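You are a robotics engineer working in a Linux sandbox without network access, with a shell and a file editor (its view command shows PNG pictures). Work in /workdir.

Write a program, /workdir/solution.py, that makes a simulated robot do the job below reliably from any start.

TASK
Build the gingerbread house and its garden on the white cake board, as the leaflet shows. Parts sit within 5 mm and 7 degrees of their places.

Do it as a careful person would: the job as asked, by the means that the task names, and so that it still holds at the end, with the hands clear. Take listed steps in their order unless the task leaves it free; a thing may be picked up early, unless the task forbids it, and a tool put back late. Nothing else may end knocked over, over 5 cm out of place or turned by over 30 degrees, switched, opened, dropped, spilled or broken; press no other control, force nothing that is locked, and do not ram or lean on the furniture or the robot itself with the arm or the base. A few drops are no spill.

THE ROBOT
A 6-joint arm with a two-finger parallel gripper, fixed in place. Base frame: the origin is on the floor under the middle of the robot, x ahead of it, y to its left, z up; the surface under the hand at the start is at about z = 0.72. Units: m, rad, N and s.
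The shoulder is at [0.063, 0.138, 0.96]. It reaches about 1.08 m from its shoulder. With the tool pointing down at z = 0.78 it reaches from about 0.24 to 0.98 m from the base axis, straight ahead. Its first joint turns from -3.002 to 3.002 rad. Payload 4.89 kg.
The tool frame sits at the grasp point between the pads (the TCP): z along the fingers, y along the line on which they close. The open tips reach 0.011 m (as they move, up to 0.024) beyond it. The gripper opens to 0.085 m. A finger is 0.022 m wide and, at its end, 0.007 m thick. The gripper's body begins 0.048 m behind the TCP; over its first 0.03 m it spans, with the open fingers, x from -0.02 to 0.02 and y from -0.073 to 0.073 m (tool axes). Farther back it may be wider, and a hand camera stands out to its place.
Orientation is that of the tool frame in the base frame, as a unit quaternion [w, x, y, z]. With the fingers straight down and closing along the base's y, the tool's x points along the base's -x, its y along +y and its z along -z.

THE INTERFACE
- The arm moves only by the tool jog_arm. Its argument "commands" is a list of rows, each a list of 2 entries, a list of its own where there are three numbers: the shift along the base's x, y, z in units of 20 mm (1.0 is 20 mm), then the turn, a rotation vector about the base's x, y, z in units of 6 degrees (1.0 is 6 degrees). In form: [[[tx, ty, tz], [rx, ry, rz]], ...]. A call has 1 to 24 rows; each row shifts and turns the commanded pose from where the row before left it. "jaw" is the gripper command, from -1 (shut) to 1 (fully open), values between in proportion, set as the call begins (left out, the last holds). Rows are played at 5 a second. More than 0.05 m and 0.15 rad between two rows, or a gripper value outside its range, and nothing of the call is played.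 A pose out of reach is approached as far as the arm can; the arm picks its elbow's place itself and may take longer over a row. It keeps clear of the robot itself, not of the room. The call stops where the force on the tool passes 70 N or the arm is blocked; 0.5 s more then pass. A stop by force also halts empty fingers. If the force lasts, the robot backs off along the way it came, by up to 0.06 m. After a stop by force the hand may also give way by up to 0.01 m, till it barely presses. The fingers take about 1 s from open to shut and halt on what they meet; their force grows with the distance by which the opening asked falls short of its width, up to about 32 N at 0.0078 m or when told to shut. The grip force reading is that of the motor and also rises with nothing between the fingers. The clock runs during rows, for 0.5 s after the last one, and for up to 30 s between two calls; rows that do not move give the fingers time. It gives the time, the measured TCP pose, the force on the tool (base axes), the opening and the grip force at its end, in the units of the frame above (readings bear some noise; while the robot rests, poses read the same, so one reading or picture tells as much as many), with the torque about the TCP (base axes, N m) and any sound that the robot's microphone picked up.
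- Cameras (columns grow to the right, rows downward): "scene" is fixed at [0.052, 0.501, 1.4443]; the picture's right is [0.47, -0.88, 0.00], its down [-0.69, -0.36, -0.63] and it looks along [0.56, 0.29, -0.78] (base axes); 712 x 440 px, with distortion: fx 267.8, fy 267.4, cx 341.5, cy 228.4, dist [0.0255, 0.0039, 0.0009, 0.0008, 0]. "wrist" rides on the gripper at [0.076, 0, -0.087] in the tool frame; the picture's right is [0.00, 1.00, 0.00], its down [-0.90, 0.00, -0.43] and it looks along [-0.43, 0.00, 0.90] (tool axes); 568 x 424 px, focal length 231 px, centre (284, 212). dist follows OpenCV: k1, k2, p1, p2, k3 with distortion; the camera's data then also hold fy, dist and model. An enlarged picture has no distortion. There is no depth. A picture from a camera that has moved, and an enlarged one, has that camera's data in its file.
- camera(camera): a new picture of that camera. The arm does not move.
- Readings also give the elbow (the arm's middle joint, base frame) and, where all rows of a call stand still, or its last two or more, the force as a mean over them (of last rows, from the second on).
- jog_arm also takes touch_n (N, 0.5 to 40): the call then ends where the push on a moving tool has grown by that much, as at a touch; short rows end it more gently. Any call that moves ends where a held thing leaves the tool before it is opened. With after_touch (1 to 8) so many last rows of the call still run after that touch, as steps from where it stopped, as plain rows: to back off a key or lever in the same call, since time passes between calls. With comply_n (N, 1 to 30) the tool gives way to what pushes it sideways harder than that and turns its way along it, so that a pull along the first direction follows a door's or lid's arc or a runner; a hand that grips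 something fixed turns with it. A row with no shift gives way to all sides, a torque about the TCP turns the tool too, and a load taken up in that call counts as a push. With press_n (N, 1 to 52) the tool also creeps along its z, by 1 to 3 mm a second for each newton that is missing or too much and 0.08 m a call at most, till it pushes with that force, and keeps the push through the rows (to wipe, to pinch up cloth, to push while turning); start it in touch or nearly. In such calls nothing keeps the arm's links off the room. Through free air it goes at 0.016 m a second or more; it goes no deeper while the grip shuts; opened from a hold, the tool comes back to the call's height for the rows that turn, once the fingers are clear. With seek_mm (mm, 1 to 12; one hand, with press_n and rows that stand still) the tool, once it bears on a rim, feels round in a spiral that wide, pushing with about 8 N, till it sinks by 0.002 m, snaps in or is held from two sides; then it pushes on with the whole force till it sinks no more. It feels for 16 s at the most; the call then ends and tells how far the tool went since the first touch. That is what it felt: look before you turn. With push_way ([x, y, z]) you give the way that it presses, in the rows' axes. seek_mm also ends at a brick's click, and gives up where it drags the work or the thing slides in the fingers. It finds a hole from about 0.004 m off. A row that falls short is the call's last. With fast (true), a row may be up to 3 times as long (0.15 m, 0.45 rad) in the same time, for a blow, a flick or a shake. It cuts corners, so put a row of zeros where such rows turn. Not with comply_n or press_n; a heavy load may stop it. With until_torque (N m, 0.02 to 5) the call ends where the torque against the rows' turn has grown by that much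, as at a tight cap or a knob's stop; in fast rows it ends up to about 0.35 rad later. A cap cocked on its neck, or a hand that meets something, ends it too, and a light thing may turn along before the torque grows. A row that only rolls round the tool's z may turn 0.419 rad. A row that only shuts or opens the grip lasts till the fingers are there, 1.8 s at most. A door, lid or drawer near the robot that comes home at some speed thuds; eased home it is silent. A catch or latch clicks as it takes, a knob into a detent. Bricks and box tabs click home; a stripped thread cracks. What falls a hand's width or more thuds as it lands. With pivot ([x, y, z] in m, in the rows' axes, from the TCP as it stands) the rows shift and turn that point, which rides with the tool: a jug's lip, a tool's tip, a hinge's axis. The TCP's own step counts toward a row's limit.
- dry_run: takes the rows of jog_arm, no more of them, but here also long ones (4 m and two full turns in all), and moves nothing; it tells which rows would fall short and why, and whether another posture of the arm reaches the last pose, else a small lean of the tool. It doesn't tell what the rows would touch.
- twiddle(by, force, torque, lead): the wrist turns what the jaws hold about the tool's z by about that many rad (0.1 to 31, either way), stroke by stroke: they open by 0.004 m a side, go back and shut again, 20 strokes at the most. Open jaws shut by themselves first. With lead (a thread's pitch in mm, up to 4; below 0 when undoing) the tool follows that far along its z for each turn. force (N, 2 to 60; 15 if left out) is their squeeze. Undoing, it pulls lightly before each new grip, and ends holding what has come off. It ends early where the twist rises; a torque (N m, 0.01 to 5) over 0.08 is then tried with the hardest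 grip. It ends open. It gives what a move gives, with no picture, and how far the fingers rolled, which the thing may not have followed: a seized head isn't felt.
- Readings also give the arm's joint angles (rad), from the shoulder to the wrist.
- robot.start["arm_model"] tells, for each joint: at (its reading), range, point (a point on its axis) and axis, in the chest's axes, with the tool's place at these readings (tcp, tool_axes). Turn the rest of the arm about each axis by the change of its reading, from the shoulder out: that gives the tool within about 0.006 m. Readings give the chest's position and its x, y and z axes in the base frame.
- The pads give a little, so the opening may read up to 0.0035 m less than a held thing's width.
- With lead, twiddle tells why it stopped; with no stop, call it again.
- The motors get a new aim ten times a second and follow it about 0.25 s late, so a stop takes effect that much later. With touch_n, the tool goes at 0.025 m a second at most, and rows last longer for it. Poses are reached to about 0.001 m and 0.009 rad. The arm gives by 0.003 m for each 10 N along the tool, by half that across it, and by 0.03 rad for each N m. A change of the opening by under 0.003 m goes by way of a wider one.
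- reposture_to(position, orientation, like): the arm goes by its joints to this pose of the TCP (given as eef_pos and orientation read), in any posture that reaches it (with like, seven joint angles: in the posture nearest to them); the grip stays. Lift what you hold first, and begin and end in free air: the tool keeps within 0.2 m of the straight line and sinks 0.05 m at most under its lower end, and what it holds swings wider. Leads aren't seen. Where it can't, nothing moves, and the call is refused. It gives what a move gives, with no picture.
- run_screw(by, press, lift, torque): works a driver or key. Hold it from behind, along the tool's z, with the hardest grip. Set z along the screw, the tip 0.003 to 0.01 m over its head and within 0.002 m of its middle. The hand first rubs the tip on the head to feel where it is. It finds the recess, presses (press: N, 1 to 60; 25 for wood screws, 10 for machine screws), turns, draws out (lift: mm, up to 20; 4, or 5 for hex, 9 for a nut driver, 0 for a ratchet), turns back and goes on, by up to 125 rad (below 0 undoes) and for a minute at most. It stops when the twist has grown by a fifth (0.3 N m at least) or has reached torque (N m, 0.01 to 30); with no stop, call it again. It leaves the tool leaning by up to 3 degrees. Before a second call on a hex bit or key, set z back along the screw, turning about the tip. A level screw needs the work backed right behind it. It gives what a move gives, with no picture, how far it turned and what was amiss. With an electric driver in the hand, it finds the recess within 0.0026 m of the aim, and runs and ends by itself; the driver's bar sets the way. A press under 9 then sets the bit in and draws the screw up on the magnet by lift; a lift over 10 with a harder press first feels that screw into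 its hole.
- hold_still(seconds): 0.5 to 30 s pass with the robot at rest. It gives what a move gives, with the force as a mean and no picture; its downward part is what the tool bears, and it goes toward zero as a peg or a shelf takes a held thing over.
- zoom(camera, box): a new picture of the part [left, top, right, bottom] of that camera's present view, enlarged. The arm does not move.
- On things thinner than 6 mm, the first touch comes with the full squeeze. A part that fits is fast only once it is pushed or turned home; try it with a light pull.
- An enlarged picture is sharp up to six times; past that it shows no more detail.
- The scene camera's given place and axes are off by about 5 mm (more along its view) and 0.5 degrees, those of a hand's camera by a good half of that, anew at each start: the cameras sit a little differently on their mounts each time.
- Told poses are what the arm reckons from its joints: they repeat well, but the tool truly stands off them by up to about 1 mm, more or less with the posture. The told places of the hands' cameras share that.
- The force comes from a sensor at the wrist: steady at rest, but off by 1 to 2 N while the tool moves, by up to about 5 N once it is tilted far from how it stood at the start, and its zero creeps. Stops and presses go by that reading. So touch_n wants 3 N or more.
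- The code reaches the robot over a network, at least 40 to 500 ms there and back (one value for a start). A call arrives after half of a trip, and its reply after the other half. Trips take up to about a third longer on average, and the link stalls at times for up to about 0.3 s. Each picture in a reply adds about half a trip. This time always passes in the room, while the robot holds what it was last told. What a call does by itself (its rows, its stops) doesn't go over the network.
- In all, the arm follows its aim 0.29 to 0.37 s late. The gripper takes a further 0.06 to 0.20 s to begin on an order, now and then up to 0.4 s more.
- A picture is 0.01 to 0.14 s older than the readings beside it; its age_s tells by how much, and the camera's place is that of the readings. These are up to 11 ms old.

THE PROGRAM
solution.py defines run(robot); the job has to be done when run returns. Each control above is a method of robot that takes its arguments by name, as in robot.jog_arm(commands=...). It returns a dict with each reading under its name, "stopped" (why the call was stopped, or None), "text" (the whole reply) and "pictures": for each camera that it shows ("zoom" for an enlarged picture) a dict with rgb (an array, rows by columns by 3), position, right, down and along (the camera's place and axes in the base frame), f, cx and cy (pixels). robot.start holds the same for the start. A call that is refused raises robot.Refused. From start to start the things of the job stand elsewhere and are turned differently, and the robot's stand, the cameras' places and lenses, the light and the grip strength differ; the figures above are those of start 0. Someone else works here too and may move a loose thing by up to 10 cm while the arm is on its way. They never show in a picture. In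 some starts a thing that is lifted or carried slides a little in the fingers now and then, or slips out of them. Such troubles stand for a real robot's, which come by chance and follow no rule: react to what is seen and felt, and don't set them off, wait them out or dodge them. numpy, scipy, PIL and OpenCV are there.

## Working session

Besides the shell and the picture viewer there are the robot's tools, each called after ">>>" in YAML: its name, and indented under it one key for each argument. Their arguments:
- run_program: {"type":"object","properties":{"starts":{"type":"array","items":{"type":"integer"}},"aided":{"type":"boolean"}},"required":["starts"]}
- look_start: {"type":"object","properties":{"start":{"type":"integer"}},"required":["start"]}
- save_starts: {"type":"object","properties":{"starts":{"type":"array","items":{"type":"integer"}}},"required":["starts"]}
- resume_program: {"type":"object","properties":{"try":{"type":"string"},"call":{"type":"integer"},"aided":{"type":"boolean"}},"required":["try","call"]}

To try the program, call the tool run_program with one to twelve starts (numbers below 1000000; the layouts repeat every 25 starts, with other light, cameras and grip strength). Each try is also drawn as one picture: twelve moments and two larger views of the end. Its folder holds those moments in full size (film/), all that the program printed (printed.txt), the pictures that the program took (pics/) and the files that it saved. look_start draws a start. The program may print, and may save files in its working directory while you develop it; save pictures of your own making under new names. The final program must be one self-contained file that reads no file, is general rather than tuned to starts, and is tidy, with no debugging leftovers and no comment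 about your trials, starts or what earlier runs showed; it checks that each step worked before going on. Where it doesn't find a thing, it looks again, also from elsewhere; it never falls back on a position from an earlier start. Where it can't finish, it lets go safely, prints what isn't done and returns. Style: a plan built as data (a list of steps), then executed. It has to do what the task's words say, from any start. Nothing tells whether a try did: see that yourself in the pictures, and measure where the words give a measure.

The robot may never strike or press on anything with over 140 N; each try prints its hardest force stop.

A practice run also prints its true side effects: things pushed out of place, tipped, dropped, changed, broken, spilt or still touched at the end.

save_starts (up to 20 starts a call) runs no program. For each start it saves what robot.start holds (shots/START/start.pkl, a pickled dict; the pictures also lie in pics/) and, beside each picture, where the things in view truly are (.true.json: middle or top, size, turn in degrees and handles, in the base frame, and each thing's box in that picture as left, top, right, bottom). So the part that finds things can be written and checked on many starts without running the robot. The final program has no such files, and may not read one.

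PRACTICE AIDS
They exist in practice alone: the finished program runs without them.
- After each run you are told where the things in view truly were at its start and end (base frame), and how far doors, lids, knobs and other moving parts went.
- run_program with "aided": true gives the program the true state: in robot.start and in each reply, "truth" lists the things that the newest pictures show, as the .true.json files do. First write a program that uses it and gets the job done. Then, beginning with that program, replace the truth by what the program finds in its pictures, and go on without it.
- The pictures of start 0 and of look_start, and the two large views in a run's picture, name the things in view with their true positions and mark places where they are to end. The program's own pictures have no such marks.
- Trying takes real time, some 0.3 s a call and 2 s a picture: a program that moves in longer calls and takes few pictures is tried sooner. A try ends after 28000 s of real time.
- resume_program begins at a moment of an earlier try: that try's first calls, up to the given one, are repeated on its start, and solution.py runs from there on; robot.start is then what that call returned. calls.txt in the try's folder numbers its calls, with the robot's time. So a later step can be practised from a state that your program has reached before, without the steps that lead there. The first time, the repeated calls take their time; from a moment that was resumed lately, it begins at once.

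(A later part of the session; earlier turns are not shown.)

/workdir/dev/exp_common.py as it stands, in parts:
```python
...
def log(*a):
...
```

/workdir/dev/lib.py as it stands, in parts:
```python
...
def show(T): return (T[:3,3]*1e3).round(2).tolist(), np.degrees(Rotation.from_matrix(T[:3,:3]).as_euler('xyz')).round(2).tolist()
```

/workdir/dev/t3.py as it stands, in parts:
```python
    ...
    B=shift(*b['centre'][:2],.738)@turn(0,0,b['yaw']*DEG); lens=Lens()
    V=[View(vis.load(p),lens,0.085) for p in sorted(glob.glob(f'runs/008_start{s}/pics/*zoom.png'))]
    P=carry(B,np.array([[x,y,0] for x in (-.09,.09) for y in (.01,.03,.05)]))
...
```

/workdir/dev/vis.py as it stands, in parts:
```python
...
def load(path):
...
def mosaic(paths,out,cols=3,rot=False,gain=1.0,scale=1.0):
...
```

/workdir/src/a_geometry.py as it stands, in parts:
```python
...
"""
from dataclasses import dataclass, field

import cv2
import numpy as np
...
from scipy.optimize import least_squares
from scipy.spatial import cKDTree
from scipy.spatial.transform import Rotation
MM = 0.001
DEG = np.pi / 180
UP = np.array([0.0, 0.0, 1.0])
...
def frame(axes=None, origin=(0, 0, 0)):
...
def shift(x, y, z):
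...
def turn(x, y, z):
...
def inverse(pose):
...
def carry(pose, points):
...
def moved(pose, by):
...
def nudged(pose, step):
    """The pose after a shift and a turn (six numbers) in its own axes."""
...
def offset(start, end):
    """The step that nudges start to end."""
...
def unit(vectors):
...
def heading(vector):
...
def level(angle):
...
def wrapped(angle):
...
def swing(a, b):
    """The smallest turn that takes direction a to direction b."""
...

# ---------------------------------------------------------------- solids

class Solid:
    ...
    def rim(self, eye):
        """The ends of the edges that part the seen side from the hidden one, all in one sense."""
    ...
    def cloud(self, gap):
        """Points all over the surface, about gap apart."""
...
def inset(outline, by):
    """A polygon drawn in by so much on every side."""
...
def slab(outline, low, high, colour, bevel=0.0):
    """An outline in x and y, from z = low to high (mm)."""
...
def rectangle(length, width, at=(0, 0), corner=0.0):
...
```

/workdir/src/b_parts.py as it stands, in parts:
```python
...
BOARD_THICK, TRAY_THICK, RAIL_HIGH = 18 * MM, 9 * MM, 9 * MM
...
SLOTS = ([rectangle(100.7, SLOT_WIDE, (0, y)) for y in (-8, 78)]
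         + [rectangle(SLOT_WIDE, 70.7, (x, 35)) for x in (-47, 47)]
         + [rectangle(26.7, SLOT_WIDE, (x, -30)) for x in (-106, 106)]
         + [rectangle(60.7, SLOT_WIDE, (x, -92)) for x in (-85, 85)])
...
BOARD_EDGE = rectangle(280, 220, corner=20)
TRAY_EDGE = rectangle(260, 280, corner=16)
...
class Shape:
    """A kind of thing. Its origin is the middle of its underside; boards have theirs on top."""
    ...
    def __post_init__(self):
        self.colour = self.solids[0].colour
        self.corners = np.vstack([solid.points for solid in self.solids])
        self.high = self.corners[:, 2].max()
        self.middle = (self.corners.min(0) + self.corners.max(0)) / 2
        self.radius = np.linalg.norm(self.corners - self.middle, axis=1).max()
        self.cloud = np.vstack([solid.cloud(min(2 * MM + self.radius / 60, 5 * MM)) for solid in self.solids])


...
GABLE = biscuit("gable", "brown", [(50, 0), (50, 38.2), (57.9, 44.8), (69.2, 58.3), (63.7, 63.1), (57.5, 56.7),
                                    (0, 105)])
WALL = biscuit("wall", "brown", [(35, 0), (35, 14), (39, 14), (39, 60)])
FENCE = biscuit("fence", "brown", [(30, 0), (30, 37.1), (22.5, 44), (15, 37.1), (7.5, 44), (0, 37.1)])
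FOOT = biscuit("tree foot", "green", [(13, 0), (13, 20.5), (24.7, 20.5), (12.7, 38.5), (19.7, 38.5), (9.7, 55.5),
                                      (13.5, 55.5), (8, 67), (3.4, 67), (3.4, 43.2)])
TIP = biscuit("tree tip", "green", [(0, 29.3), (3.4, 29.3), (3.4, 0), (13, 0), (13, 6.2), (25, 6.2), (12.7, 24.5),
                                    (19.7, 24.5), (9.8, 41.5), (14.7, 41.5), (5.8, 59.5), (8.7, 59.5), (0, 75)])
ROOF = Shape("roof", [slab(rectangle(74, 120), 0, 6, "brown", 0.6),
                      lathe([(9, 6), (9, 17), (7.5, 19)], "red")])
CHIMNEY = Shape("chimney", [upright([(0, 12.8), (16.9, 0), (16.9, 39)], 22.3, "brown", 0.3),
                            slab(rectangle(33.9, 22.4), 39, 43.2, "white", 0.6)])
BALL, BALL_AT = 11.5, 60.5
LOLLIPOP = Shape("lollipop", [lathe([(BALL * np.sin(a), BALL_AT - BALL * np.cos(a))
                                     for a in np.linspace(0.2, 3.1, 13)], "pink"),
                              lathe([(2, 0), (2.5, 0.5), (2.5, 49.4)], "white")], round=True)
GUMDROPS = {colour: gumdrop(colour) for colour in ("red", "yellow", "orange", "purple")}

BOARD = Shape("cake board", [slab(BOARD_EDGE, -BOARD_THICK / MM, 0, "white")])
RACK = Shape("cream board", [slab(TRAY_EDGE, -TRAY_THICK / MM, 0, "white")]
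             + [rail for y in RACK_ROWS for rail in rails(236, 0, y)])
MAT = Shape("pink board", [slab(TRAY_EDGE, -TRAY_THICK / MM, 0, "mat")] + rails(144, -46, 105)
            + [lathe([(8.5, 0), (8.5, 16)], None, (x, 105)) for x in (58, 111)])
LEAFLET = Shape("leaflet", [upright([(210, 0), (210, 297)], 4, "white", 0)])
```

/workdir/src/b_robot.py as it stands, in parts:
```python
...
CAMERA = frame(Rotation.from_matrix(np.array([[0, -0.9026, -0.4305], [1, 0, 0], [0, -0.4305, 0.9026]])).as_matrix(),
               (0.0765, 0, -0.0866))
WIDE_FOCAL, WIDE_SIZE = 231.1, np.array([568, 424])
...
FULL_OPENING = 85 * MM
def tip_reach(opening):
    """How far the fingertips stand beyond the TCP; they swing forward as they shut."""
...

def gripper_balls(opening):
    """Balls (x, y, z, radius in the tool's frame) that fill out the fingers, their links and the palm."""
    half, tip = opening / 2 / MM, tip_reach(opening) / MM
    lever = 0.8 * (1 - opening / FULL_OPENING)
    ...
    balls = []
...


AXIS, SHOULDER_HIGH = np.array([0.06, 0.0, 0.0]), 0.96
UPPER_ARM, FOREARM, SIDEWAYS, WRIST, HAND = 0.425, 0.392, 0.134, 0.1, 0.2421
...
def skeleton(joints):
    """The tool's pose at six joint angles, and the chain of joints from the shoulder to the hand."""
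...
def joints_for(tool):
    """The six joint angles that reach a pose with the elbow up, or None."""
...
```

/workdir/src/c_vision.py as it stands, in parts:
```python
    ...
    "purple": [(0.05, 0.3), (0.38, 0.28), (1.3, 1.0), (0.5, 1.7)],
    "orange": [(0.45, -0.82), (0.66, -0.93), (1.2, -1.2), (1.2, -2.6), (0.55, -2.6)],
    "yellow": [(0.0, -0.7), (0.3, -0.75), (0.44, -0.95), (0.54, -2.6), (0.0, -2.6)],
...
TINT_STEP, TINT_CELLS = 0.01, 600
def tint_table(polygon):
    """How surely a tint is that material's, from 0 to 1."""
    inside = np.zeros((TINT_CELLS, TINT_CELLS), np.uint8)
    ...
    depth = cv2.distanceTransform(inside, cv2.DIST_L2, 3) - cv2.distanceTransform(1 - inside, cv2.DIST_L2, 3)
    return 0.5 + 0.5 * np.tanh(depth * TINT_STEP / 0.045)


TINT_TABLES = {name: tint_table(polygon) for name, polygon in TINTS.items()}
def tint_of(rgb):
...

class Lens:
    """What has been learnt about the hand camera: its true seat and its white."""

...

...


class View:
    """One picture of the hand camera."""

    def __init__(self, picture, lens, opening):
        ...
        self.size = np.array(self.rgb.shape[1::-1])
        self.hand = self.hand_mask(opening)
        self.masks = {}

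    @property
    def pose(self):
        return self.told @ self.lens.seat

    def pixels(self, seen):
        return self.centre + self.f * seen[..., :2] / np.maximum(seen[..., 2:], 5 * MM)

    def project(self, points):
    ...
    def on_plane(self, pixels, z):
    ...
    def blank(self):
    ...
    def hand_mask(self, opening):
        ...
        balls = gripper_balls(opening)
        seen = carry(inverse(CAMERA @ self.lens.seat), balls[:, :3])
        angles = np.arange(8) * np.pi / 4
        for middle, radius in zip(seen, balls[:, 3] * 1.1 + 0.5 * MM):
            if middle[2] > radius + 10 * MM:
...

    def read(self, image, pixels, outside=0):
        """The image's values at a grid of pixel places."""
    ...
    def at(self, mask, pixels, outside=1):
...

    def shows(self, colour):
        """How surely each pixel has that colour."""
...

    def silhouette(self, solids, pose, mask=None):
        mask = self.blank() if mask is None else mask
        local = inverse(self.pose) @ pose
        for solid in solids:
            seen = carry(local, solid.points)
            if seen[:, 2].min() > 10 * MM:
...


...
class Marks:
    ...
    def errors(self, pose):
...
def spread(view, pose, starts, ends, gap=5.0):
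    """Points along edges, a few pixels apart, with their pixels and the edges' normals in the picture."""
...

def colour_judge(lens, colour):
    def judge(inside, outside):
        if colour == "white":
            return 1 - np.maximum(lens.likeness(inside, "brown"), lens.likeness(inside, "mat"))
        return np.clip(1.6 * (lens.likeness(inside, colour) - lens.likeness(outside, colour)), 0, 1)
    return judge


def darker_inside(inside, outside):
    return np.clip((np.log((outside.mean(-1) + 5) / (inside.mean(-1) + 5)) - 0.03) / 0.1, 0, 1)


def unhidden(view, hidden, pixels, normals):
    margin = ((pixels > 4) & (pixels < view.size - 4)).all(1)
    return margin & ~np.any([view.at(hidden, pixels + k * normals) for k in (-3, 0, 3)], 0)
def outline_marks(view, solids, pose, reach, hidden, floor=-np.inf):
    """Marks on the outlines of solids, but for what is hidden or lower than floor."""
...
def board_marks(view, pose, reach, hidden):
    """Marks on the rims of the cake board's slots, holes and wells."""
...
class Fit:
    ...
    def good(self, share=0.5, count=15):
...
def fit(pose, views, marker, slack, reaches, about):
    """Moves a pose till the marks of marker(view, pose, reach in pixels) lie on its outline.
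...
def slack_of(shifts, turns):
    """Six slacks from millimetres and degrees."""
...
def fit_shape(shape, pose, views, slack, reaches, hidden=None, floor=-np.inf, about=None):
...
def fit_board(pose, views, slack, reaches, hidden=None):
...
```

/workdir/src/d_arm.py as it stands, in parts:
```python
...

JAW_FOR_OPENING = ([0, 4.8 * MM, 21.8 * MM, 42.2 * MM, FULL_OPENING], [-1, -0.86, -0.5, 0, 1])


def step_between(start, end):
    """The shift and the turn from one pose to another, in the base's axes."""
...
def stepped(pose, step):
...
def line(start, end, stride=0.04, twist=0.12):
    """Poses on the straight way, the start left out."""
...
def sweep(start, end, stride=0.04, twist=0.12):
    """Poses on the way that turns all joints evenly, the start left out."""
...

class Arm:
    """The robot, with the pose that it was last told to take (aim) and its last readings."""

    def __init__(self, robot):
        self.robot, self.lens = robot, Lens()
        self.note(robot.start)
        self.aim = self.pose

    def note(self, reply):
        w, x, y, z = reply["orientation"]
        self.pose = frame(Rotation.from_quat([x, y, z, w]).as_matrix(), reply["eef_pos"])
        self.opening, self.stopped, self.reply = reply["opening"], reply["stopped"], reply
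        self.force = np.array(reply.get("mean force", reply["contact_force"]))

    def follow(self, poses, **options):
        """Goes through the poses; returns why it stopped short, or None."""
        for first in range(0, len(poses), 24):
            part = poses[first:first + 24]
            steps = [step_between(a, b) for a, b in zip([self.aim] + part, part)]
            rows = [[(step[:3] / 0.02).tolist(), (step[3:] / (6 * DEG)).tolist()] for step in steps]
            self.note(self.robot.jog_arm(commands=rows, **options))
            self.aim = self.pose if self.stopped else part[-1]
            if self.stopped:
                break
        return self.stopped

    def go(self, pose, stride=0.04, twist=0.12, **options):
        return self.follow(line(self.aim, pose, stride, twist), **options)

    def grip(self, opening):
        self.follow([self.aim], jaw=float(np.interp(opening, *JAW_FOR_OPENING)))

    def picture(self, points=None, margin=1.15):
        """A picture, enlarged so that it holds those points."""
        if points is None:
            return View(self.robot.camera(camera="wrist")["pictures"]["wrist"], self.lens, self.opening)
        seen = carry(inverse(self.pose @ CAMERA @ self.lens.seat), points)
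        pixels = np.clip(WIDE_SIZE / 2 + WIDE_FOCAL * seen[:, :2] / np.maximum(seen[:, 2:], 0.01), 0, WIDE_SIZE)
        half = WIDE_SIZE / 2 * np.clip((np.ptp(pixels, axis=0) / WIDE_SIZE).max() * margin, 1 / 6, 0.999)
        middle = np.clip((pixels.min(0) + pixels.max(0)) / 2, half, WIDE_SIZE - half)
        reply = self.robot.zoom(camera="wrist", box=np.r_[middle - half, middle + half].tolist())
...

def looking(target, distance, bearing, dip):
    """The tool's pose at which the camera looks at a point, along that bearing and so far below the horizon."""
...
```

View /workdir/pics/m.png

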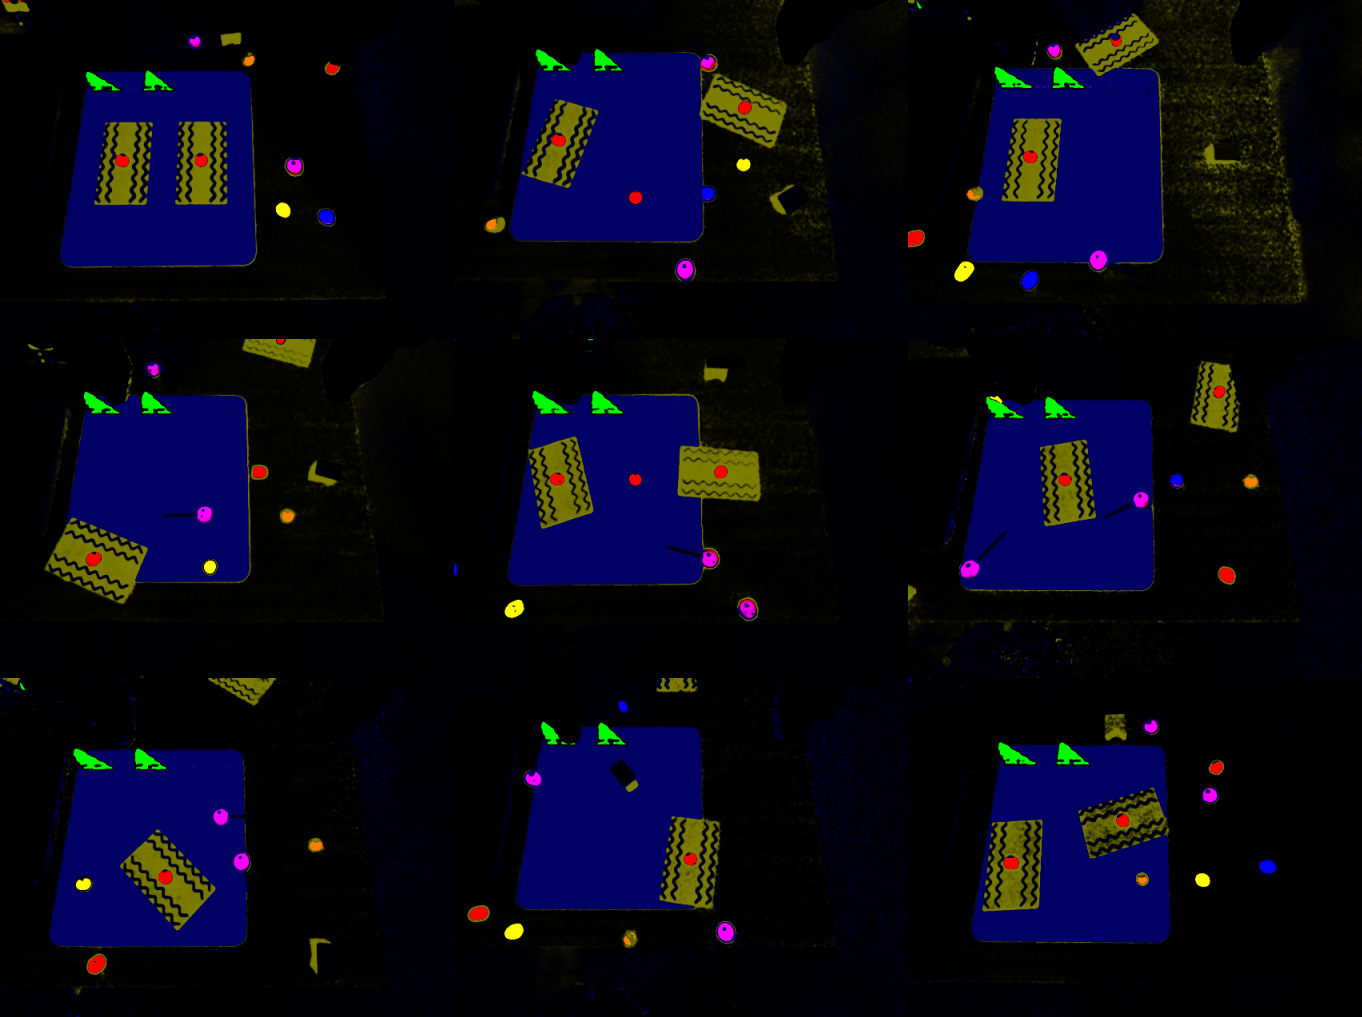

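```bash
cd /workdir; python3 - <<'E'
p='src/c_vision.py'; s=open(p).read()
s=s.replace('''    """How surely a tint is that material's, from 0 to 1."""''','''    """How far inside the polygon each tint lies; below 0 outside."""''')
s=s.replace('''    return 0.5 + 0.5 * np.tanh(depth * TINT_STEP / 0.045)
''','''    return depth * TINT_STEP
''')
s=s.replace('''"orange": [(0.45, -0.82), (0.66, -0.93), (1.2, -1.2), (1.2, -2.6), (0.55, -2.6)],''','''"orange": [(0.45, -0.8), (0.68, -0.72), (1.3, -1.1), (1.3, -2.6), (0.55, -2.6)],''')
a=s.index('class Lens:'); b=s.index('class View:')
s=s[:a]+'''def softly(values, width):
    return 0.5 + 0.5 * np.tanh(values / width)


class Lens:
    """What has been learnt about the hand camera: its told mount on the tool, its true seat on that, its white."""

    def __init__(self):
        self.mount, self.seat, self.sightings = CAMERA, np.eye(4), 0
        self.white = np.array([-0.1, 0.1])

    def note_mount(self, mount):
        self.sightings += 1
        self.mount = nudged(self.mount, offset(self.mount, mount) / self.sightings)

    def kinship(self, rgb, colour):
        """How far inside a material's range of tints each colour lies."""
        cells = np.clip((tint_of(rgb) - self.white) / TINT_STEP + TINT_CELLS / 2 + 0.5, 0, TINT_CELLS - 1).astype(int)
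        return TINT_TABLES[colour][cells[..., 1], cells[..., 0]]


'''+s[b:]
s=s.replace('''        self.hand = self.hand_mask(opening)
        self.masks = {}

    @property
    def pose(self):
        return self.told @ self.lens.seat
''','''        self.hand = self.hand_mask(opening)

    @property
    def pose(self):
        return self.told @ self.lens.seat

    @property
    def tool(self):
        return self.told @ inverse(self.lens.mount)
''')
s=s.replace("seen = carry(inverse(CAMERA @ self.lens.seat), balls[:, :3])","seen = carry(inverse(self.lens.mount @ self.lens.seat), balls[:, :3])")
s=s.replace("balls[:, 3] * 1.1 + 0.5 * MM","balls[:, 3] * 1.15 + 0.7 * MM")
a=s.index('    def shows(self, colour):'); b=s.index('    def silhouette(')
s=s[:a]+'''    def holds(self, point):
        return carry(inverse(self.pose), point)[2] > 0.03 and self.at(self.blank(), self.project(point)) == 0

    def shows(self, colour, scale):
        """How surely each pixel has that colour, bridging lines of icing. "pale" and "dark" are matters of degree."""
        smooth = cv2.GaussianBlur(self.rgb, (0, 0), max(0.7, 0.4 * MM * scale))
        if colour == "pale":
            return np.clip(1 + (tint_of(smooth)[..., 1] - self.lens.white[1]) / 0.8, 0, 1).astype(np.float32)
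        bridge = np.ones((2 * int((7 if colour == "dark" else 2.5) * MM * scale) + 3,) * 2, np.uint8)
        if colour == "dark":
            light = np.log(smooth.mean(2) + 5)
            return np.clip(cv2.morphologyEx(light, cv2.MORPH_BLACKHAT, bridge) / 0.5, 0, 1)
        likeness = softly(self.lens.kinship(smooth, colour), 0.055).astype(np.float32)
        return cv2.morphologyEx(likeness, cv2.MORPH_CLOSE, bridge) if colour in ("brown", "green") else likeness

'''+s[b:]
a=s.index('def colour_judge('); b=s.index('def darker_inside')
s=s[:a]+'''def colour_judge(lens, colour):
    """A measure of whether an edge has that colour inside and another outside."""
    def judge(inside, outside):
        if colour == "pale":
            return np.clip((tint_of(inside) - tint_of(outside))[..., 1] / 0.12, 0, 1)
        if colour == "white":
            greyer = np.linalg.norm(tint_of(outside) - lens.white, axis=-1) - np.linalg.norm(tint_of(inside) - lens.white, axis=-1)
            return np.maximum(np.clip(greyer / 0.12, 0, 1), darker_inside(outside, inside))
        within, without = lens.kinship(inside, colour), lens.kinship(outside, colour)
        return np.clip((np.minimum(within, 0.07) - without) / 0.1, 0, 1) * softly(within + 0.08, 0.04)
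    return judge


'''+s[b:]
s=s.replace('''    for solid in solids:
        points, pixels, normals = spread(view, pose, *solid.rim(eye))''','''    for solid in (solid for solid in solids if solid.colour):
        points, pixels, normals = spread(view, pose, *solid.rim(eye))''')
open(p,'w').write(s)

p='src/b_parts.py'; s=open(p).read()
s=s.replace('''BOARD = Shape("cake board", [slab(BOARD_EDGE, -BOARD_THICK / MM, 0, "white")])
RACK = Shape("cream board", [slab(TRAY_EDGE, -TRAY_THICK / MM, 0, "white")]''','''BOARD = Shape("cake board", [slab(BOARD_EDGE, -BOARD_THICK / MM, 0, "pale")])
RACK = Shape("cream board", [slab(TRAY_EDGE, -TRAY_THICK / MM, 0, "pale")]''')
s=s.replace('''297)], 4, "white", 0)])''','''297)], 4, "pale", 0)])
LEAFLET_LEAN = 26 * DEG

# The ways in which each part can rest: how it is tipped from upright, and the angle after which a turn repeats it.
ON_FACE, ON_SIDE, ON_HEAD = turn(np.pi / 2, 0, 0), turn(0, np.pi / 2, 0), turn(np.pi, 0, 0)
RESTS = {shape: [(np.eye(4), np.pi), (ON_FACE, 2 * np.pi)] for shape in (GABLE, WALL, FOOT, TIP, FENCE)}
RESTS[ROOF] = [(np.eye(4), np.pi)]
RESTS[CHIMNEY] = [(np.eye(4), np.pi), (ON_FACE, 2 * np.pi), (ON_SIDE, 2 * np.pi), (ON_HEAD, np.pi)]
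RESTS[LOLLIPOP] = [(turn(0, np.arccos((BALL - 2.5) / BALL_AT), 0), 2 * np.pi)]
RESTS.update({shape: [(np.eye(4), 0), (ON_SIDE, 2 * np.pi)] for shape in GUMDROPS.values()})


def resting(shape, tipped):
    """The pose of a shape that lies so on z = 0, with the middle of its coloured body over the origin."""
    middle = carry(tipped, shape.body)
    return shift(-middle[0], -middle[1], -carry(tipped, shape.corners)[:, 2].min()) @ tipped''')
s=s.replace('''        self.radius = np.linalg.norm(self.corners - self.middle, axis=1).max()
        self.cloud = np.vstack([solid.cloud(min(2 * MM + self.radius / 60, 5 * MM)) for solid in self.solids])''','''        self.body = (self.solids[0].points.min(0) + self.solids[0].points.max(0)) / 2
        self.radius = np.linalg.norm(self.corners - self.middle, axis=1).max()
        self.clouds = [solid.cloud(3 * MM if np.ptp(solid.points, axis=0).max() < 0.25 else 0.03) for solid in self.solids]
        self.cloud = np.vstack(self.clouds)
        self.sketch = scattered(self.cloud, 120)''')
open(p,'w').write(s)

p='src/a_geometry.py'; s=open(p).read()
s=s.replace("from scipy.spatial import cKDTree","from scipy.spatial import ConvexHull, cKDTree")
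s=s.replace("from dataclasses import dataclass, field\n","from dataclasses import dataclass\nfrom functools import lru_cache\n")
s=s.replace('''# ---------------------------------------------------------------- solids
''','''def scattered(points, count):
    """So many of the points, as far from each other as may be."""
    chosen, gaps = [], np.linalg.norm(points - points.mean(0), axis=1)
    for _ in range(min(count, len(points))):
        chosen.append(gaps.argmax())
        reach = np.linalg.norm(points - points[chosen[-1]], axis=1)
        gaps = np.minimum(gaps, reach) if len(chosen) > 1 else reach
    return points[chosen]


# ---------------------------------------------------------------- solids
''')
open(p,'w').write(s)

p='src/b_robot.py'; s=open(p).read()
s=s.replace('''def gripper_balls(opening):''','''@lru_cache(maxsize=64)
def gripper_balls(opening):''')
s=s.replace('''AXIS, SHOULDER_HIGH =''','''@lru_cache(maxsize=64)
def hand_balls(opening):
    """The gripper's balls, with the fingertips' corners, the camera and the wrist."""
    corners = [(x * 11 * MM, y * (opening / 2 + out), tip_reach(opening), 0)
               for x in (-1, 1) for y in (-1, 1) for out in (0, 7 * MM)]
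    body = [(83, 0, -100, 33), (52, 0, -112, 24), (0, 0, -102, 43), (0, 0, -130, 43), (0, 0, -165, 48),
            (0, 0, -205, 50), (0, 0, -245, 55), (0, 0, -275, 50)]
    return np.vstack([gripper_balls(opening), corners, np.array(body) * MM])


AXIS, SHOULDER_HIGH =''')
open(p,'w').write(s)

p='src/d_arm.py'; s=open(p).read()
a=s.index('JAW_FOR_OPENING'); b=s.index('def step_between')
s=s[:a]+s[b:]
a=s.index('class Arm:'); b=s.index('def looking(')
s=s[:a]+'''class Arm:
    """The robot, with the pose that it was last told to take (aim) and its last readings."""

    def __init__(self, robot):
        self.robot, self.lens = robot, Lens()
        self.note(robot.start)
        self.aim = self.pose

    def note(self, reply):
        w, x, y, z = reply["orientation"]
        self.pose = frame(Rotation.from_quat([x, y, z, w]).as_matrix(), reply["eef_pos"])
        self.opening, self.squeeze, self.reply = reply["opening"], reply["finger_force"], reply
        self.force, self.stopped = np.array(reply.get("mean force", reply["contact_force"])), reply["stopped"]

    def follow(self, poses, **options):
        """Goes through the poses; returns why it stopped short, or None."""
        for first in range(0, len(poses), 24):
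            way = [self.aim] + poses[first:first + 24]
            steps = [step_between(a, b) for a, b in zip(way, way[1:])]
            rows = [[(step[:3] / 0.02).tolist(), (step[3:] / (6 * DEG)).tolist()] for step in steps]
            self.note(self.robot.jog_arm(commands=rows, **options))
            if self.stopped:
                self.aim = self.nearest_on(way) if "row's line" in self.stopped else self.pose
                return self.stopped
            self.aim = way[-1]
        return None

    def nearest_on(self, way):
        poses = [pose for a, b in zip(way, way[1:]) for pose in [a] + line(a, b, 0.1 * MM)]
        return min(poses, key=lambda pose: np.linalg.norm(pose[:3, 3] - self.pose[:3, 3]))

    def go(self, pose, stride=0.04, twist=0.12, **options):
        return self.follow(line(self.aim, pose, stride, twist), **options)

    def trim(self):
        """At rest in free air: takes up a part of what lies between the aim and the measured pose."""
        self.aim = stepped(self.aim, 0.3 * step_between(self.aim, self.pose))

    def grip(self, opening):
        self.follow([self.aim], jaw=jaw_for(opening))

    def picture(self, points=None, margin=1.15):
        """A picture, enlarged so that it just holds those points."""
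        if points is None:
            picture = self.robot.camera(camera="wrist")["pictures"]["wrist"]
        else:
            seen = carry(inverse(self.pose @ self.lens.mount @ self.lens.seat), points)
            pixels = np.clip(WIDE_SIZE / 2 + WIDE_FOCAL * seen[:, :2] / np.maximum(seen[:, 2:], 0.01), 0, WIDE_SIZE)
            half = WIDE_SIZE / 2 * np.clip((np.ptp(pixels, axis=0) / WIDE_SIZE).max() * margin, 1 / 6, 0.999)
            middle = np.clip((pixels.min(0) + pixels.max(0)) / 2, half + 0.01, WIDE_SIZE - half - 0.01)
            picture = self.robot.zoom(camera="wrist", box=np.r_[middle - half, middle + half].tolist())["pictures"]["zoom"]
        view = View(picture, self.lens, self.opening)
        self.lens.note_mount(inverse(self.pose) @ view.told)
        self.pose = view.tool
        return view


def jaw_for(opening):
    return float(np.clip(2 * opening / FULL_OPENING - 1, -1, 1))


'''+s[b:]
open(p,'w').write(s)
E
cat > src/e_scene.py <<'E'


# ---------------------------------------------------------------- what stands on the table

TABLE_TOP = 0.72


@dataclass(eq=False)
class Thing:
    shape: Shape
    pose: np.ndarray
    placed: bool = False

    @property
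    def middle(self):
        return carry(self.pose, self.shape.body)

    @property
    def corners(self):
        return carry(self.pose, self.shape.corners)

    @property
    def upright(self):
        return self.pose[2, 2] > 0.9


def slab_gaps(thing, points):
    """How far points are from the box round a thing's first solid."""
    corners = thing.shape.solids[0].points
    beyond = abs(carry(inverse(thing.pose), points) - thing.shape.body) - np.ptp(corners, axis=0) / 2
    return np.linalg.norm(np.maximum(beyond, 0), axis=-1) + np.minimum(beyond.max(-1), 0)


class Scene:
    """The table's height, the wall at its end, the boards and the leaflet (furniture), and the parts."""

    def __init__(self):
        self.top, self.wall, self.furniture, self.parts = TABLE_TOP, None, {}, []

    @property
    def board(self):
        return self.furniture[BOARD].pose

    def move_board(self, pose):
        for part in self.parts:
            if part.placed:
                part.pose = pose @ inverse(self.board) @ part.pose
        self.furniture[BOARD] = Thing(BOARD, pose)

    def ground(self, points):
        """The height above the table of the surface under each point."""
        heights = np.zeros(np.shape(points)[:-1])
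        for shape, thing in self.furniture.items():
            if shape is not LEAFLET:
                size = np.ptp(shape.solids[0].points, axis=0)
                over = (abs(carry(inverse(thing.pose), points)[..., :2]) < size[:2] / 2).all(-1)
                heights = np.where(over, size[2], heights)
        return heights

    def hidden(self, view, but=None):
        """The pixels that the hand, the leaflet and the known parts take up."""
        mask = view.blank()
        for thing in self.parts:
            if thing is not but and np.all(abs(view.project(thing.middle) - view.size / 2) < view.size):
                view.silhouette(thing.shape.solids, thing.pose, mask)
        mask = cv2.dilate(mask, np.ones((5, 5), np.uint8))
        leaflet = self.furniture.get(LEAFLET)
        if leaflet and not (but and carry(inverse(leaflet.pose), but.middle)[1] < 0):
            view.silhouette(LEAFLET.solids, leaflet.pose, mask)
        return mask | view.hand


class Obstacles:
    """Measures how much room the robot has among the things of a scene."""

    def __init__(self, scene, but=None):
        self.scene = scene
        clouds = [carry(part.pose, part.shape.cloud) for part in scene.parts if part is not but]
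        clouds += [carry(thing.pose, cloud) for thing in scene.furniture.values() for cloud in thing.shape.clouds[1:]]
        self.tree = cKDTree(np.vstack(clouds + [np.zeros((1, 3))]))

    def gaps(self, points, limit=0.1):
        gaps = np.minimum(self.tree.query(points, distance_upper_bound=limit)[0], points[:, 2] - self.scene.top)
        for thing in self.scene.furniture.values():
            gaps = np.minimum(gaps, slab_gaps(thing, points) - (8 * MM if thing.shape is LEAFLET else 0))
        if self.scene.wall is not None:
            gaps = np.minimum(gaps, -carry(inverse(self.scene.wall), points)[:, 0] - 5 * MM)
        return gaps

    def room(self, tool, opening, load=None):
        """The least gap round the robot at a pose, with a load (points in the tool's frame); -1 out of reach."""
        joints = joints_for(tool)
        if joints is None:
            return -1.0
        hand, chain = hand_balls(round(opening, 3)), skeleton(joints)[1]
        if load is not None:
            hand = np.vstack([hand, np.c_[load, np.zeros(len(load))]])
        centres, small = carry(tool, hand[:, :3]), hand[:, 3] < 15 * MM
        forearm = np.linspace(chain[1], chain[2], 9)
        links = np.vstack([forearm, np.linspace(chain[2], chain[3], 4), np.linspace(chain[3], chain[4], 3)])
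        itself = np.linalg.norm(centres[~small, None] - forearm, axis=2).min(1) - hand[~small, 3] - 0.045
        column = np.linalg.norm(np.vstack([centres, chain[3:]])[:, :2] - AXIS[:2], axis=1) - 0.2
        return min((self.gaps(centres[small], 0.03) - hand[small, 3]).min(), itself.min(), column.min(),
                   (self.gaps(centres[~small]) - hand[~small, 3]).min(), self.gaps(links).min() - 0.06)

    def clear(self, poses, opening, load=None, margin=0.0):
        return all(self.room(pose, opening, load) > margin for pose in poses)

    def route(self, start, end, opening, load=None):
        """Poses that lead from start to end well clear of everything, over the top if need be; or None."""
        margin = 12 * MM
        low = min(self.room(start, opening, load), self.room(end, opening, load), margin) - 2 * MM
        for height in (0, 0.1, 0.14, 0.18, 0.22, 0.26, 0.31, 0.37):
            up, over = (raised(pose, self.scene.top + height) for pose in (start, end))
            across = sweep(up, over, 0.015, 0.08)
            if (self.clear(across[::3] + across, opening, load, low if height == 0 and low > 6 * MM else margin)
                    and self.clear(line(start, up, 0.01) + line(over, end, 0.01), opening, load, min(low, 4 * MM))):
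                return ((line(start, up, 0.03) if up is not start else []) + sweep(up, over)
                        + (line(over, end, 0.03) if over is not end else []))
        return None


def raised(pose, height):
    """The pose lifted to a height, and drawn in as far as the arm's reach then demands."""
    if pose[2, 3] >= height:
        return pose
    inward = -level(heading(pose[:3, 3] - AXIS))
    options = [moved(pose, (height - pose[2, 3]) * UP + 0.02 * k * inward) for k in range(12)]
    return next((option for option in options if joints_for(option) is not None), options[0])
E
cat > src/f_find.py <<'E'


# ---------------------------------------------------------------- searching pictures for things

class Field:
    """How strongly pictures show a colour at the points over a level patch of the table."""

    def __init__(self, views, colour, patch, half, step, hidden=None, ground=None, unknown=0.2):
        self.step, self.unknown, self.layers, self.slices = step, unknown, {}, {}
        self.size = tuple(int(2 * length / step) + 1 for length in half)
        self.corner = patch @ shift(-half[0], -half[1], 0)
        self.images = {}
        for view in views:
            scale = view.scale(view.on_plane(view.size / 2, patch[2, 3]))
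            weight = 1 - (hidden[view] if hidden else view.hand).astype(np.float32)
            image = np.dstack([view.shows(colour, scale) * weight, weight]) * np.float32(scale * MM)
            self.images[view] = cv2.GaussianBlur(image, (0, 0), max(0.4 * step * scale, 0.3))
        cells = np.stack(np.meshgrid(*map(np.arange, self.size), [0]), -1)[:, :, 0]
        self.places = carry(self.corner, cells * step)
        self.floors = np.round(ground(self.places) / step).astype(int) if ground else np.zeros(cells.shape[:2], int)

    def slice(self, height):
        if height not in self.slices:
            total = np.zeros(self.size[::-1] + (2,), np.float32)
            for view, image in self.images.items():
                local = inverse(view.pose) @ self.corner
                lens = np.array([[view.f, 0, view.centre[0] - 0.5], [0, view.f, view.centre[1] - 0.5], [0, 0, 1]])
                plane = np.c_[local[:3, :2] * self.step, local[:3, 3] + local[:3, 2] * height * self.step]
                total += cv2.warpPerspective(image, lens @ plane, self.size, flags=cv2.INTER_LINEAR | cv2.WARP_INVERSE_MAP)
            self.slices[height] = (total[..., 0] + 0.05 * self.unknown) / (total[..., 1] + 0.05)
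        return self.slices[height]

    def layer(self, height):
        """The values so many steps above the ground."""
        if height not in self.layers:
            self.layers[height] = sum(self.slice(height + floor) * (self.floors == floor)
                                      for floor in np.unique(self.floors)).astype(np.float32)
        return self.layers[height]

    def scan(self, inside, outside, yaws, count=1, allowed=True):
        """The best level poses for a pattern of points that should show the colour and points that should not."""
        points = np.vstack([inside, outside])
        weights = np.r_[np.full(len(inside), 1 / len(inside)), np.full(len(outside), -1 / len(outside))]
        pad = int(np.linalg.norm(points[:, :2], axis=1).max() / self.step) + 2
        heights = np.round(points[:, 2] / self.step).astype(int)
        layers = {k: np.pad(self.layer(k), pad, constant_values=self.unknown) for k in set(heights)}
        wide, deep = self.size
        best, best_yaw = np.full((deep, wide), -1, np.float32), np.zeros((deep, wide), np.float32)
        for yaw in yaws:
            cells = np.round(carry(turn(0, 0, yaw), points)[:, :2] / self.step).astype(int) + pad
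            total = np.zeros((deep, wide), np.float32)
            for (i, j), k, weight in zip(cells, heights, weights):
                cv2.scaleAdd(layers[k][j:j + deep, i:i + wide], weight, total, total)
            best_yaw[total > best] = yaw
            best = np.maximum(best, total)
        best = np.where(allowed, best, -1).astype(np.float32)
        rows, columns = np.nonzero(best == cv2.dilate(best, np.ones((2 * int(0.012 / self.step) + 1,) * 2, np.uint8)))
        peaks = [(rows[k], columns[k]) for k in np.argsort(-best[rows, columns])[:count]]
        return [(best[j, i], self.corner @ shift(*self.step * np.array([i, j, self.floors[j, i]])) @ turn(0, 0, best_yaw[j, i]))
                for j, i in peaks]


def along(outline, gap, z=0.0):
    """Points all round an outline (mm), in metres."""
    sides = zip(outline, np.roll(outline, -1, 0))
    points = np.vstack([np.linspace(a, b, int(np.linalg.norm(b - a) / gap) + 1, endpoint=False) for a, b in sides])
    return np.c_[points, np.full(len(points), z)] * MM


def patch_at(point, z):
    return shift(point[0], point[1], z)


def find_board(views, near, span, yaws):
    """The cake board by the pattern of its slots, within span of a point of its top; or None."""
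    field = Field(views, "dark", patch_at(near, near[2]), (span + 0.17, span + 0.17), 3 * MM, unknown=0.1)
    slots = np.vstack([along(inset(slot, 3.3), 12) for slot in SLOTS])
    plain = np.vstack([along(inset(slot, -6), 16) for slot in SLOTS] + [along(inset(BOARD_EDGE, 8), 30)])
    plain = plain[cKDTree(slots).query(plain)[0] > 8 * MM]
    allowed = np.linalg.norm(field.places - near, axis=2) < span
    fits = [fit_board(pose, views, slack_of(5, (1, 1, 3)), (3, 3, 1.5, 0.7))
            for score, pose in field.scan(scattered(slots, 50), scattered(plain, 70), yaws, 3, allowed) if score > 0.15]
    return max((found for found in fits if found.good(0.55, 40)), key=lambda found: found.count, default=None)


def white_of(board, views):
    spots = carry(board, along(inset(BOARD_EDGE, 9), 10))
    tints = [tint_of(view.read(cv2.blur(view.rgb, (5, 5)), view.project(spots)[None])[0][
                         view.at(view.hand, view.project(spots)) == 0]) for view in views]
    return np.median(np.vstack(tints), axis=0)


def calibrate(lens, sightings):
    """Sets the camera's seat so that all views agree on the board; returns its pose. sightings: view -> board's pose."""
    marks = [m for view, pose in sightings.items() for m in board_marks(view, pose, 2.5, view.hand)]
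    first, units = next(iter(sightings.values())), slack_of(3, 0.3)

    def misfits(steps):
        lens.seat = nudged(np.eye(4), steps[:6] * units)
        board = nudged(first, steps[6:] * units)
        return np.concatenate([0.15 * m.weights * m.errors(board) for m in marks] + [0.3 * steps[:6], steps[9:11]])

    steps = least_squares(misfits, np.zeros(12)).x
    steps = least_squares(misfits, steps, loss="soft_l1", f_scale=0.1).x
    misfits(steps)
    return nudged(first, steps[6:] * units)


def find_tray(shape, scene, views, hidden):
    """A parts board by its outline; the dark grooves between its rails tell which way round it lies."""
    patch = patch_at(scene.board[:3, 3], scene.top + TRAY_THICK)
    field = Field(views, shape.colour, patch, (0.7, 0.7), 6 * MM, hidden, unknown=0.5)
    inside = np.vstack([along(inset(TRAY_EDGE, 9), 30)[::2], along(rectangle(120, 140), 70)])
    outside = along(inset(TRAY_EDGE, -8), 30)[::2]
    near = np.linalg.norm(field.places - patch[:3, 3], axis=2) < 0.5
    score, pose = field.scan(inside, outside, np.arange(0, np.pi, 4 * DEG), 1, near & (scene.ground(field.places) == 0))[0]
    dark = Field(views, "dark", pose, (0.15, 0.15), 2 * MM, hidden)
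    rails = [solid.points.mean(0) for solid in shape.solids[1:] if len(solid.points) == 8]
    grooves = np.vstack([np.linspace(-0.065, 0.065, 12)[:, None] * [1, 0, 0] + (a + b) / 2 for a, b in zip(rails[::2], rails[1::2])])
    ridges = np.vstack([grooves + (0, side, 0) for side in (-8 * MM, 8 * MM)]) + RAIL_HIGH / 2 * UP
    centred = np.linalg.norm(dark.places - pose[:3, 3], axis=2) < 12 * MM
    yaws = [quarter * np.pi / 2 + lean * DEG for quarter in range(4) for lean in (-2, 0, 2)]
    pose = dark.scan(grooves, ridges, yaws, 1, centred)[0][1]
    found = fit_shape(shape, pose, views, slack_of((10, 10, 0.3), (0.1, 0.1, 3)), (14, 8, 4, 2), hidden)
    return Thing(shape, found.pose) if score > 0.1 and found.good(0.4, 60) else None


def find_leaflet(scene, views, hidden):
    """The leaflet by the edges of its paper; it leans behind the cake board."""
    patch = patch_at(scene.board[:3, 3], scene.top) @ turn(0, 0, heading(scene.board[:3, 3] - AXIS) - np.pi / 2)
    field = Field(views, "pale", patch @ shift(0, 0.3, 0), (0.5, 0.3), 6 * MM, hidden, unknown=0.5)
    lean = turn(-LEAFLET_LEAN, 0, 0)
    across, up = np.linspace(-0.19, 0.19, 24), np.linspace(0.02, 0.13, 12)
    inside = carry(lean, [(x, 0, 0.012) for x in across] + [(x, 0, z) for x in (-0.2, 0.2) for z in up])
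    outside = np.vstack([[(x, -0.012, 0) for x in across], carry(lean, [(x, 0, z) for x in (-0.225, 0.225) for z in up])])
    ahead = carry(inverse(patch), field.places)
    score, pose = field.scan(inside, outside, np.arange(-36, 37, 3) * DEG, 1, (abs(ahead[..., 0]) < 0.3) & (ahead[..., 1] > 0.12))[0]
    found = fit_shape(LEAFLET, pose @ lean, views, slack_of((10, 10, 1), (2, 0.3, 3)), (14, 8, 4, 2), hidden,
                      about=pose)
    return Thing(LEAFLET, found.pose) if score > 0.06 else None


def find_wall(scene, views, hidden):
    """Where the table top ends beyond the pink board, as a pose whose x points into the wall."""
    mat = scene.furniture[MAT].pose
    outward = heading(mat[:3, 3] - scene.board[:3, 3])
    yaw = min((heading(mat[:3, 0]) + k * np.pi / 2 for k in range(4)), key=lambda angle: abs(wrapped(angle - outward)))
    patch = patch_at(mat[:3, 3], scene.top) @ turn(0, 0, yaw)
    field = Field(views, "pale", patch @ shift(0.4, 0, 0), (0.3, 0.3), 4 * MM, hidden, unknown=0.5)
    beyond = np.array([(x, y, 0) for x in (0.005, 0.012, 0.02) for y in np.linspace(-0.16, 0.16, 17)])
    ahead = carry(inverse(patch), field.places)
    score, pose = field.scan(beyond, beyond * (-1, 1, 1), np.arange(-6, 7) * DEG, 1, (ahead[..., 0] > 0.15) & (abs(ahead[..., 1]) < 0.005))[0]
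    return pose if score > 0.04 else None


@lru_cache(maxsize=None)
def pattern(shape, rest):
    """Points on the coloured body of a resting shape, and points in the air round it."""
    pose = resting(shape, RESTS[shape][rest][0])
    body = carry(pose, shape.body + 0.85 * (shape.clouds[0] - shape.body))
    planes = ConvexHull(carry(pose, shape.solids[0].points)).equations
    box = np.stack(np.meshgrid(*[np.arange(a - 0.016, b + 0.017, 3 * MM) for a, b in zip(body.min(0), body.max(0))]), -1)
    box = box.reshape(-1, 3)
    outside = (box @ planes[:, :3].T + planes[:, 3]).max(1)
    shell = box[(outside > 4 * MM) & (outside < 8 * MM) & (box[:, 2] > 0) & (box[:, 2] < body[:, 2].max() + 8 * MM)]
    count = 20 if shape.radius < 0.015 or shape is LOLLIPOP else 40
    return scattered(body, count), scattered(shell, count)


def with_stick(pose, views, hidden):
    """A lollipop's pose with its ball fitted, and turned to where the pictures show its stick."""
    def marker(view, trial, reach):
        return outline_marks(view, LOLLIPOP.solids[:1], trial, reach, hidden[view])

    about = frame(origin=carry(pose, LOLLIPOP.body))
    ball = carry(fit(pose, views, marker, slack_of(5, 0.01), np.array([5, 2.5, 1]) * MM, about).pose, LOLLIPOP.body)
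    ways = np.array([np.cos(rise) * level(bearing) + np.sin(rise) * UP for rise in np.arange(-32, 21, 4) * DEG
                     for bearing in np.arange(0, 360, 3) * DEG])
    points = ball + ways[:, None] * np.linspace(16, 58, 15)[:, None] * MM
    total, seen = 0, 0
    for view in views:
        width, pixels = view.scale(ball) * MM, view.project(points)
        logs = np.log(cv2.GaussianBlur(view.rgb, (0, 0), max(width, 0.5)) + 5)
        aside = unit(pixels[:, -1:] - pixels[:, :1])[..., ::-1] * [-1, 1] * 5.5 * width
        ridge = np.minimum(*[(view.read(logs, pixels) - view.read(logs, pixels + k * aside))[..., 1:].mean(-1) for k in (-1, 1)])
        shown = (view.at(hidden[view], pixels) == 0) & (np.linalg.norm(pixels - view.project(ball), axis=-1) > 14 * width)
        total, seen = total + (np.clip(ridge, -0.1, 0.3) * shown).sum(1), seen + shown.sum(1)
    return frame(origin=ball) @ swing(UP, -ways[(total / (seen + 10)).argmax()]) @ shift(*-LOLLIPOP.body)


def floor_under(scene, thing):
    """The height below which a standing part is hidden by the rails or the slot that it stands in."""
    ground = scene.ground(thing.middle)
    if ground > TRAY_THICK:
        return scene.top + ground + (MM if thing.upright else -0.01)
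    return scene.top + ground + RAIL_HIGH + 3 * MM if thing.shape.flat and thing.upright else -np.inf


def refit(scene, thing, views, slack, reaches, hidden=None):
    """A fit of the thing to pictures, and a merit from 0 to 1: outline found, times body in the right colour."""
    shape, floor = thing.shape, floor_under(scene, thing)
    hidden = hidden or {view: scene.hidden(view, thing) for view in views}
    found = fit_shape(shape, thing.pose, views, slack, reaches, hidden, floor, frame(origin=thing.middle))
    body = carry(found.pose, shape.body + 0.8 * (scattered(shape.clouds[0], 60) - shape.body))
    fills = [np.zeros(0)]
    for view in views:
        pixels = view.project(body[body[:, 2] > floor])
        pixels = pixels[view.at(view.silhouette(shape.solids[1:], found.pose, hidden[view].copy()), pixels) == 0]
        if len(pixels):
            colours = view.read(cv2.blur(view.rgb, (3, 3)), pixels[None])[0]
            fills.append(softly(view.lens.kinship(colours, shape.colour) + 0.05, 0.04))
    fills = np.concatenate(fills)
    fill = min(fills.sum() / (len(fills) + 2) / (0.7 if shape.flat or shape is ROOF else 0.85), 1)
    return found, found.share * fill * found.count / (found.count + 4)


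def search(scene, shape, views, patch, half, step, wanted):
    """Adds to the scene up to so many things of a shape that the pictures show over a patch; returns them."""
    hidden = {view: scene.hidden(view) for view in views}
    field = Field(views, shape.colour, patch, half, step, hidden, scene.ground)
    finds = []
    for rest, (tipped, period) in enumerate(RESTS[shape]):
        fine = 7.5 * DEG if shape.radius > 0.03 else 15 * DEG
        yaws = np.arange(0, period, fine) if period and shape is not LOLLIPOP else [0]
        for score, place in field.scan(*pattern(shape, rest), yaws, 2 * wanted + 1):
            thing = Thing(shape, place @ resting(shape, tipped))
            near = [view for view in views if view.holds(thing.middle)]
            if score > 0.12 and near:
                if shape is LOLLIPOP:
                    thing.pose = with_stick(thing.pose, near, hidden)
                found, merit = refit(scene, thing, near, slack_of((5, 5, 3), (3, 3, 12)), (5, 4, 2, 1, 0.6), hidden)
                finds.append((merit, Thing(shape, found.pose)))
    taken = []
    for merit, thing in sorted(finds, key=lambda find: -find[0]):
        apart = all(cKDTree(carry(other.pose, other.shape.cloud)).query(thing.middle)[0] > 7 * MM for other in scene.parts)
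        if merit > 0.4 and apart and len(taken) < wanted:
            thing.merit = merit
            scene.parts.append(thing)
            taken.append(thing)
    return taken
E
cat > dev/t4.py <<'E'
from lib import *
def draw(scene,v,z=1):
    im=cv2.resize(np.clip(v.rgb[:,:,::-1]*1.3,0,255).astype(np.uint8),None,fx=z,fy=z)
    for t in list(scene.furniture.values())+scene.parts:
        eye=carry(inverse(t.pose),v.pose[:3,3])
        for so in t.shape.solids:
            a,b=so.rim(eye)
            if carry(inverse(v.pose)@t.pose,so.points)[:,2].min()<0.01: continue
            for p,q in zip(v.project(carry(t.pose,a)),v.project(carry(t.pose,b))):
                cv2.line(im,tuple(((p*z-.5)*16).astype(int)),tuple(((q*z-.5)*16).astype(int)),(0,255,255) if t in scene.parts else (255,255,0),1,cv2.LINE_AA,4)
    if scene.wall is not None:
        p,q=v.project(carry(scene.wall,[[0,-.15,0],[0,.3,0]]))*z; cv2.line(im,tuple(p.astype(int)),tuple(q.astype(int)),(0,0,255),1)
    return im
COUNTS=[(ROOF,2),(GABLE,2),(WALL,2),(FOOT,2),(TIP,2),(FENCE,2),(LOLLIPOP,2)]+[(g,1) for g in GUMDROPS.values()]+[(CHIMNEY,1)]
if __name__=='__main__':
  ims=[]
  for s in map(int,sys.argv[1:]):
    lens=Lens(); t0=time.time()
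    W=View(vis.load(f'runs/008_start{s}/pics/003_wrist.png'),lens,0.085)
    V=[View(vis.load(p),lens,0.085) for p in sorted(glob.glob(f'runs/008_start{s}/pics/*zoom.png'))]
    c=W.on_plane(W.size/2,.738); f=find_board([W],c,0.5,np.arange(0,360,4)*DEG); print(s,'wide',f and (show(f.pose),round(f.share,2),f.count),round(time.time()-t0,1))
    f=find_board(V[1:4],np.array([.48,.48,.738]),0.3,np.arange(0,360,4)*DEG)
    sc=Scene(); sc.furniture[BOARD]=Thing(BOARD,f.pose); sc.top=f.pose[2,3]-BOARD_THICK; lens.white=white_of(f.pose,V[1:4])
    hid={v:v.silhouette(BOARD.solids,f.pose,v.hand.copy()) for v in V}
    for sh in (MAT,RACK):
        t=find_tray(sh,sc,V,hid); print(sh.name,t and show(t.pose),end='; ')
        if t:
            sc.furniture[sh]=t
            for v in V: v.silhouette(sh.solids,t.pose,hid[v])
    t=find_leaflet(sc,V,hid); print('leaf',t and show(t.pose))
    if t: sc.furniture[LEAFLET]=t
    sc.wall=find_wall(sc,V,hid); print('wall',sc.wall is not None and show(inverse(sc.furniture[MAT].pose)@sc.wall),round(time.time()-t0,1))
    patch=patch_at(f.pose[:3,3],sc.top)@turn(0,0,-45*DEG)@shift(0.05,0.07,0)
    for sh,n in COUNTS:
        r=search(sc,sh,V[:5],patch,(.6,.32),3*MM,n); print(sh.name[:6],[round(t.merit,2) for t in r],end=' ')
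    print(round(time.time()-t0,1))
    ims+=[draw(sc,V[k]) for k in (0,4,5)]
  vis.mosaic(ims,'pics/m.png',3,True)
E
python3 dev/t4.py 26 27 28 2>&1 | sed 's/np.float64//g'
```

```text
26 wide (([433.45, 497.79, 739.06], [0.08, -0.06, -45.08]), (0.97), 150) 0.5
pink board ([630.9, 270.72, 731.31], [0.01, 0.0, -45.07]); cream board ([215.37, 696.19, 731.3], [0.01, -0.03, -46.48]); leaf ([572.39, 780.53, 722.43], [-25.34, -0.01, -35.81])
wall ([308.0, 4.0, -8.9], [-0.01, -0.0, -1.0]) 1.2
roof [(0.71), (0.43)] gable [(0.89), (0.68)] wall [(0.86), (0.82)] tree f [(0.8), (0.76)] tree t [(0.81), (0.79)] fence [(0.62), (0.51)] lollip [(0.83), (0.74)] red gu [(0.95)] yellow [(0.84)] orange [(0.51)] purple [(0.62)] chimne [] 6.0
27 wide (([402.94, 477.73, 736.61], [-0.25, -0.14, -49.69]), (0.92), 146) 0.5
pink board ([592.32, 232.27, 726.89], [-0.0, 0.03, -45.12]); cream board None; leaf ([553.06, 699.62, 717.97], [-26.71, 0.0, -41.81])
wall ([308.0, -4.0, -8.67], [0.0, -0.03, 1.0]) 1.2
roof [(0.84), (0.74)] gable [(0.74), (0.66)] wall [(0.71), (0.69)] tree f [(0.62), (0.53)] tree t [(0.88), (0.86)] fence [(0.77), (0.53)] lollip [(0.95), (0.88)] red gu [(0.92)] yellow [(0.6)] orange [] purple [(0.84)] chimne [] 5.9
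28 wide (([535.92, 530.32, 736.45], [-0.35, 0.15, -44.74]), (0.96), 157) 0.5
pink board ([736.63, 303.64, 725.61], [0.0, 0.05, -45.29]); cream board ([326.62, 734.46, 725.51], [-0.01, -0.04, -48.08]); leaf ([710.39, 720.72, 716.53], [-25.84, 0.02, -41.65])
wall ([308.01, -4.0, -8.76], [-0.0, -0.05, 1.0]) 1.2
roof [(0.77)] gable [(0.9), (0.86)] wall [(0.89), (0.87)] tree f [(0.89), (0.87)] tree t [(0.87), (0.83)] fence [(0.62), (0.58)] lollip [(0.94), (0.78)] red gu [(0.73)] yellow [(0.79)] orange [(0.71)] purple [(0.9)] chimne [] 6.1
```

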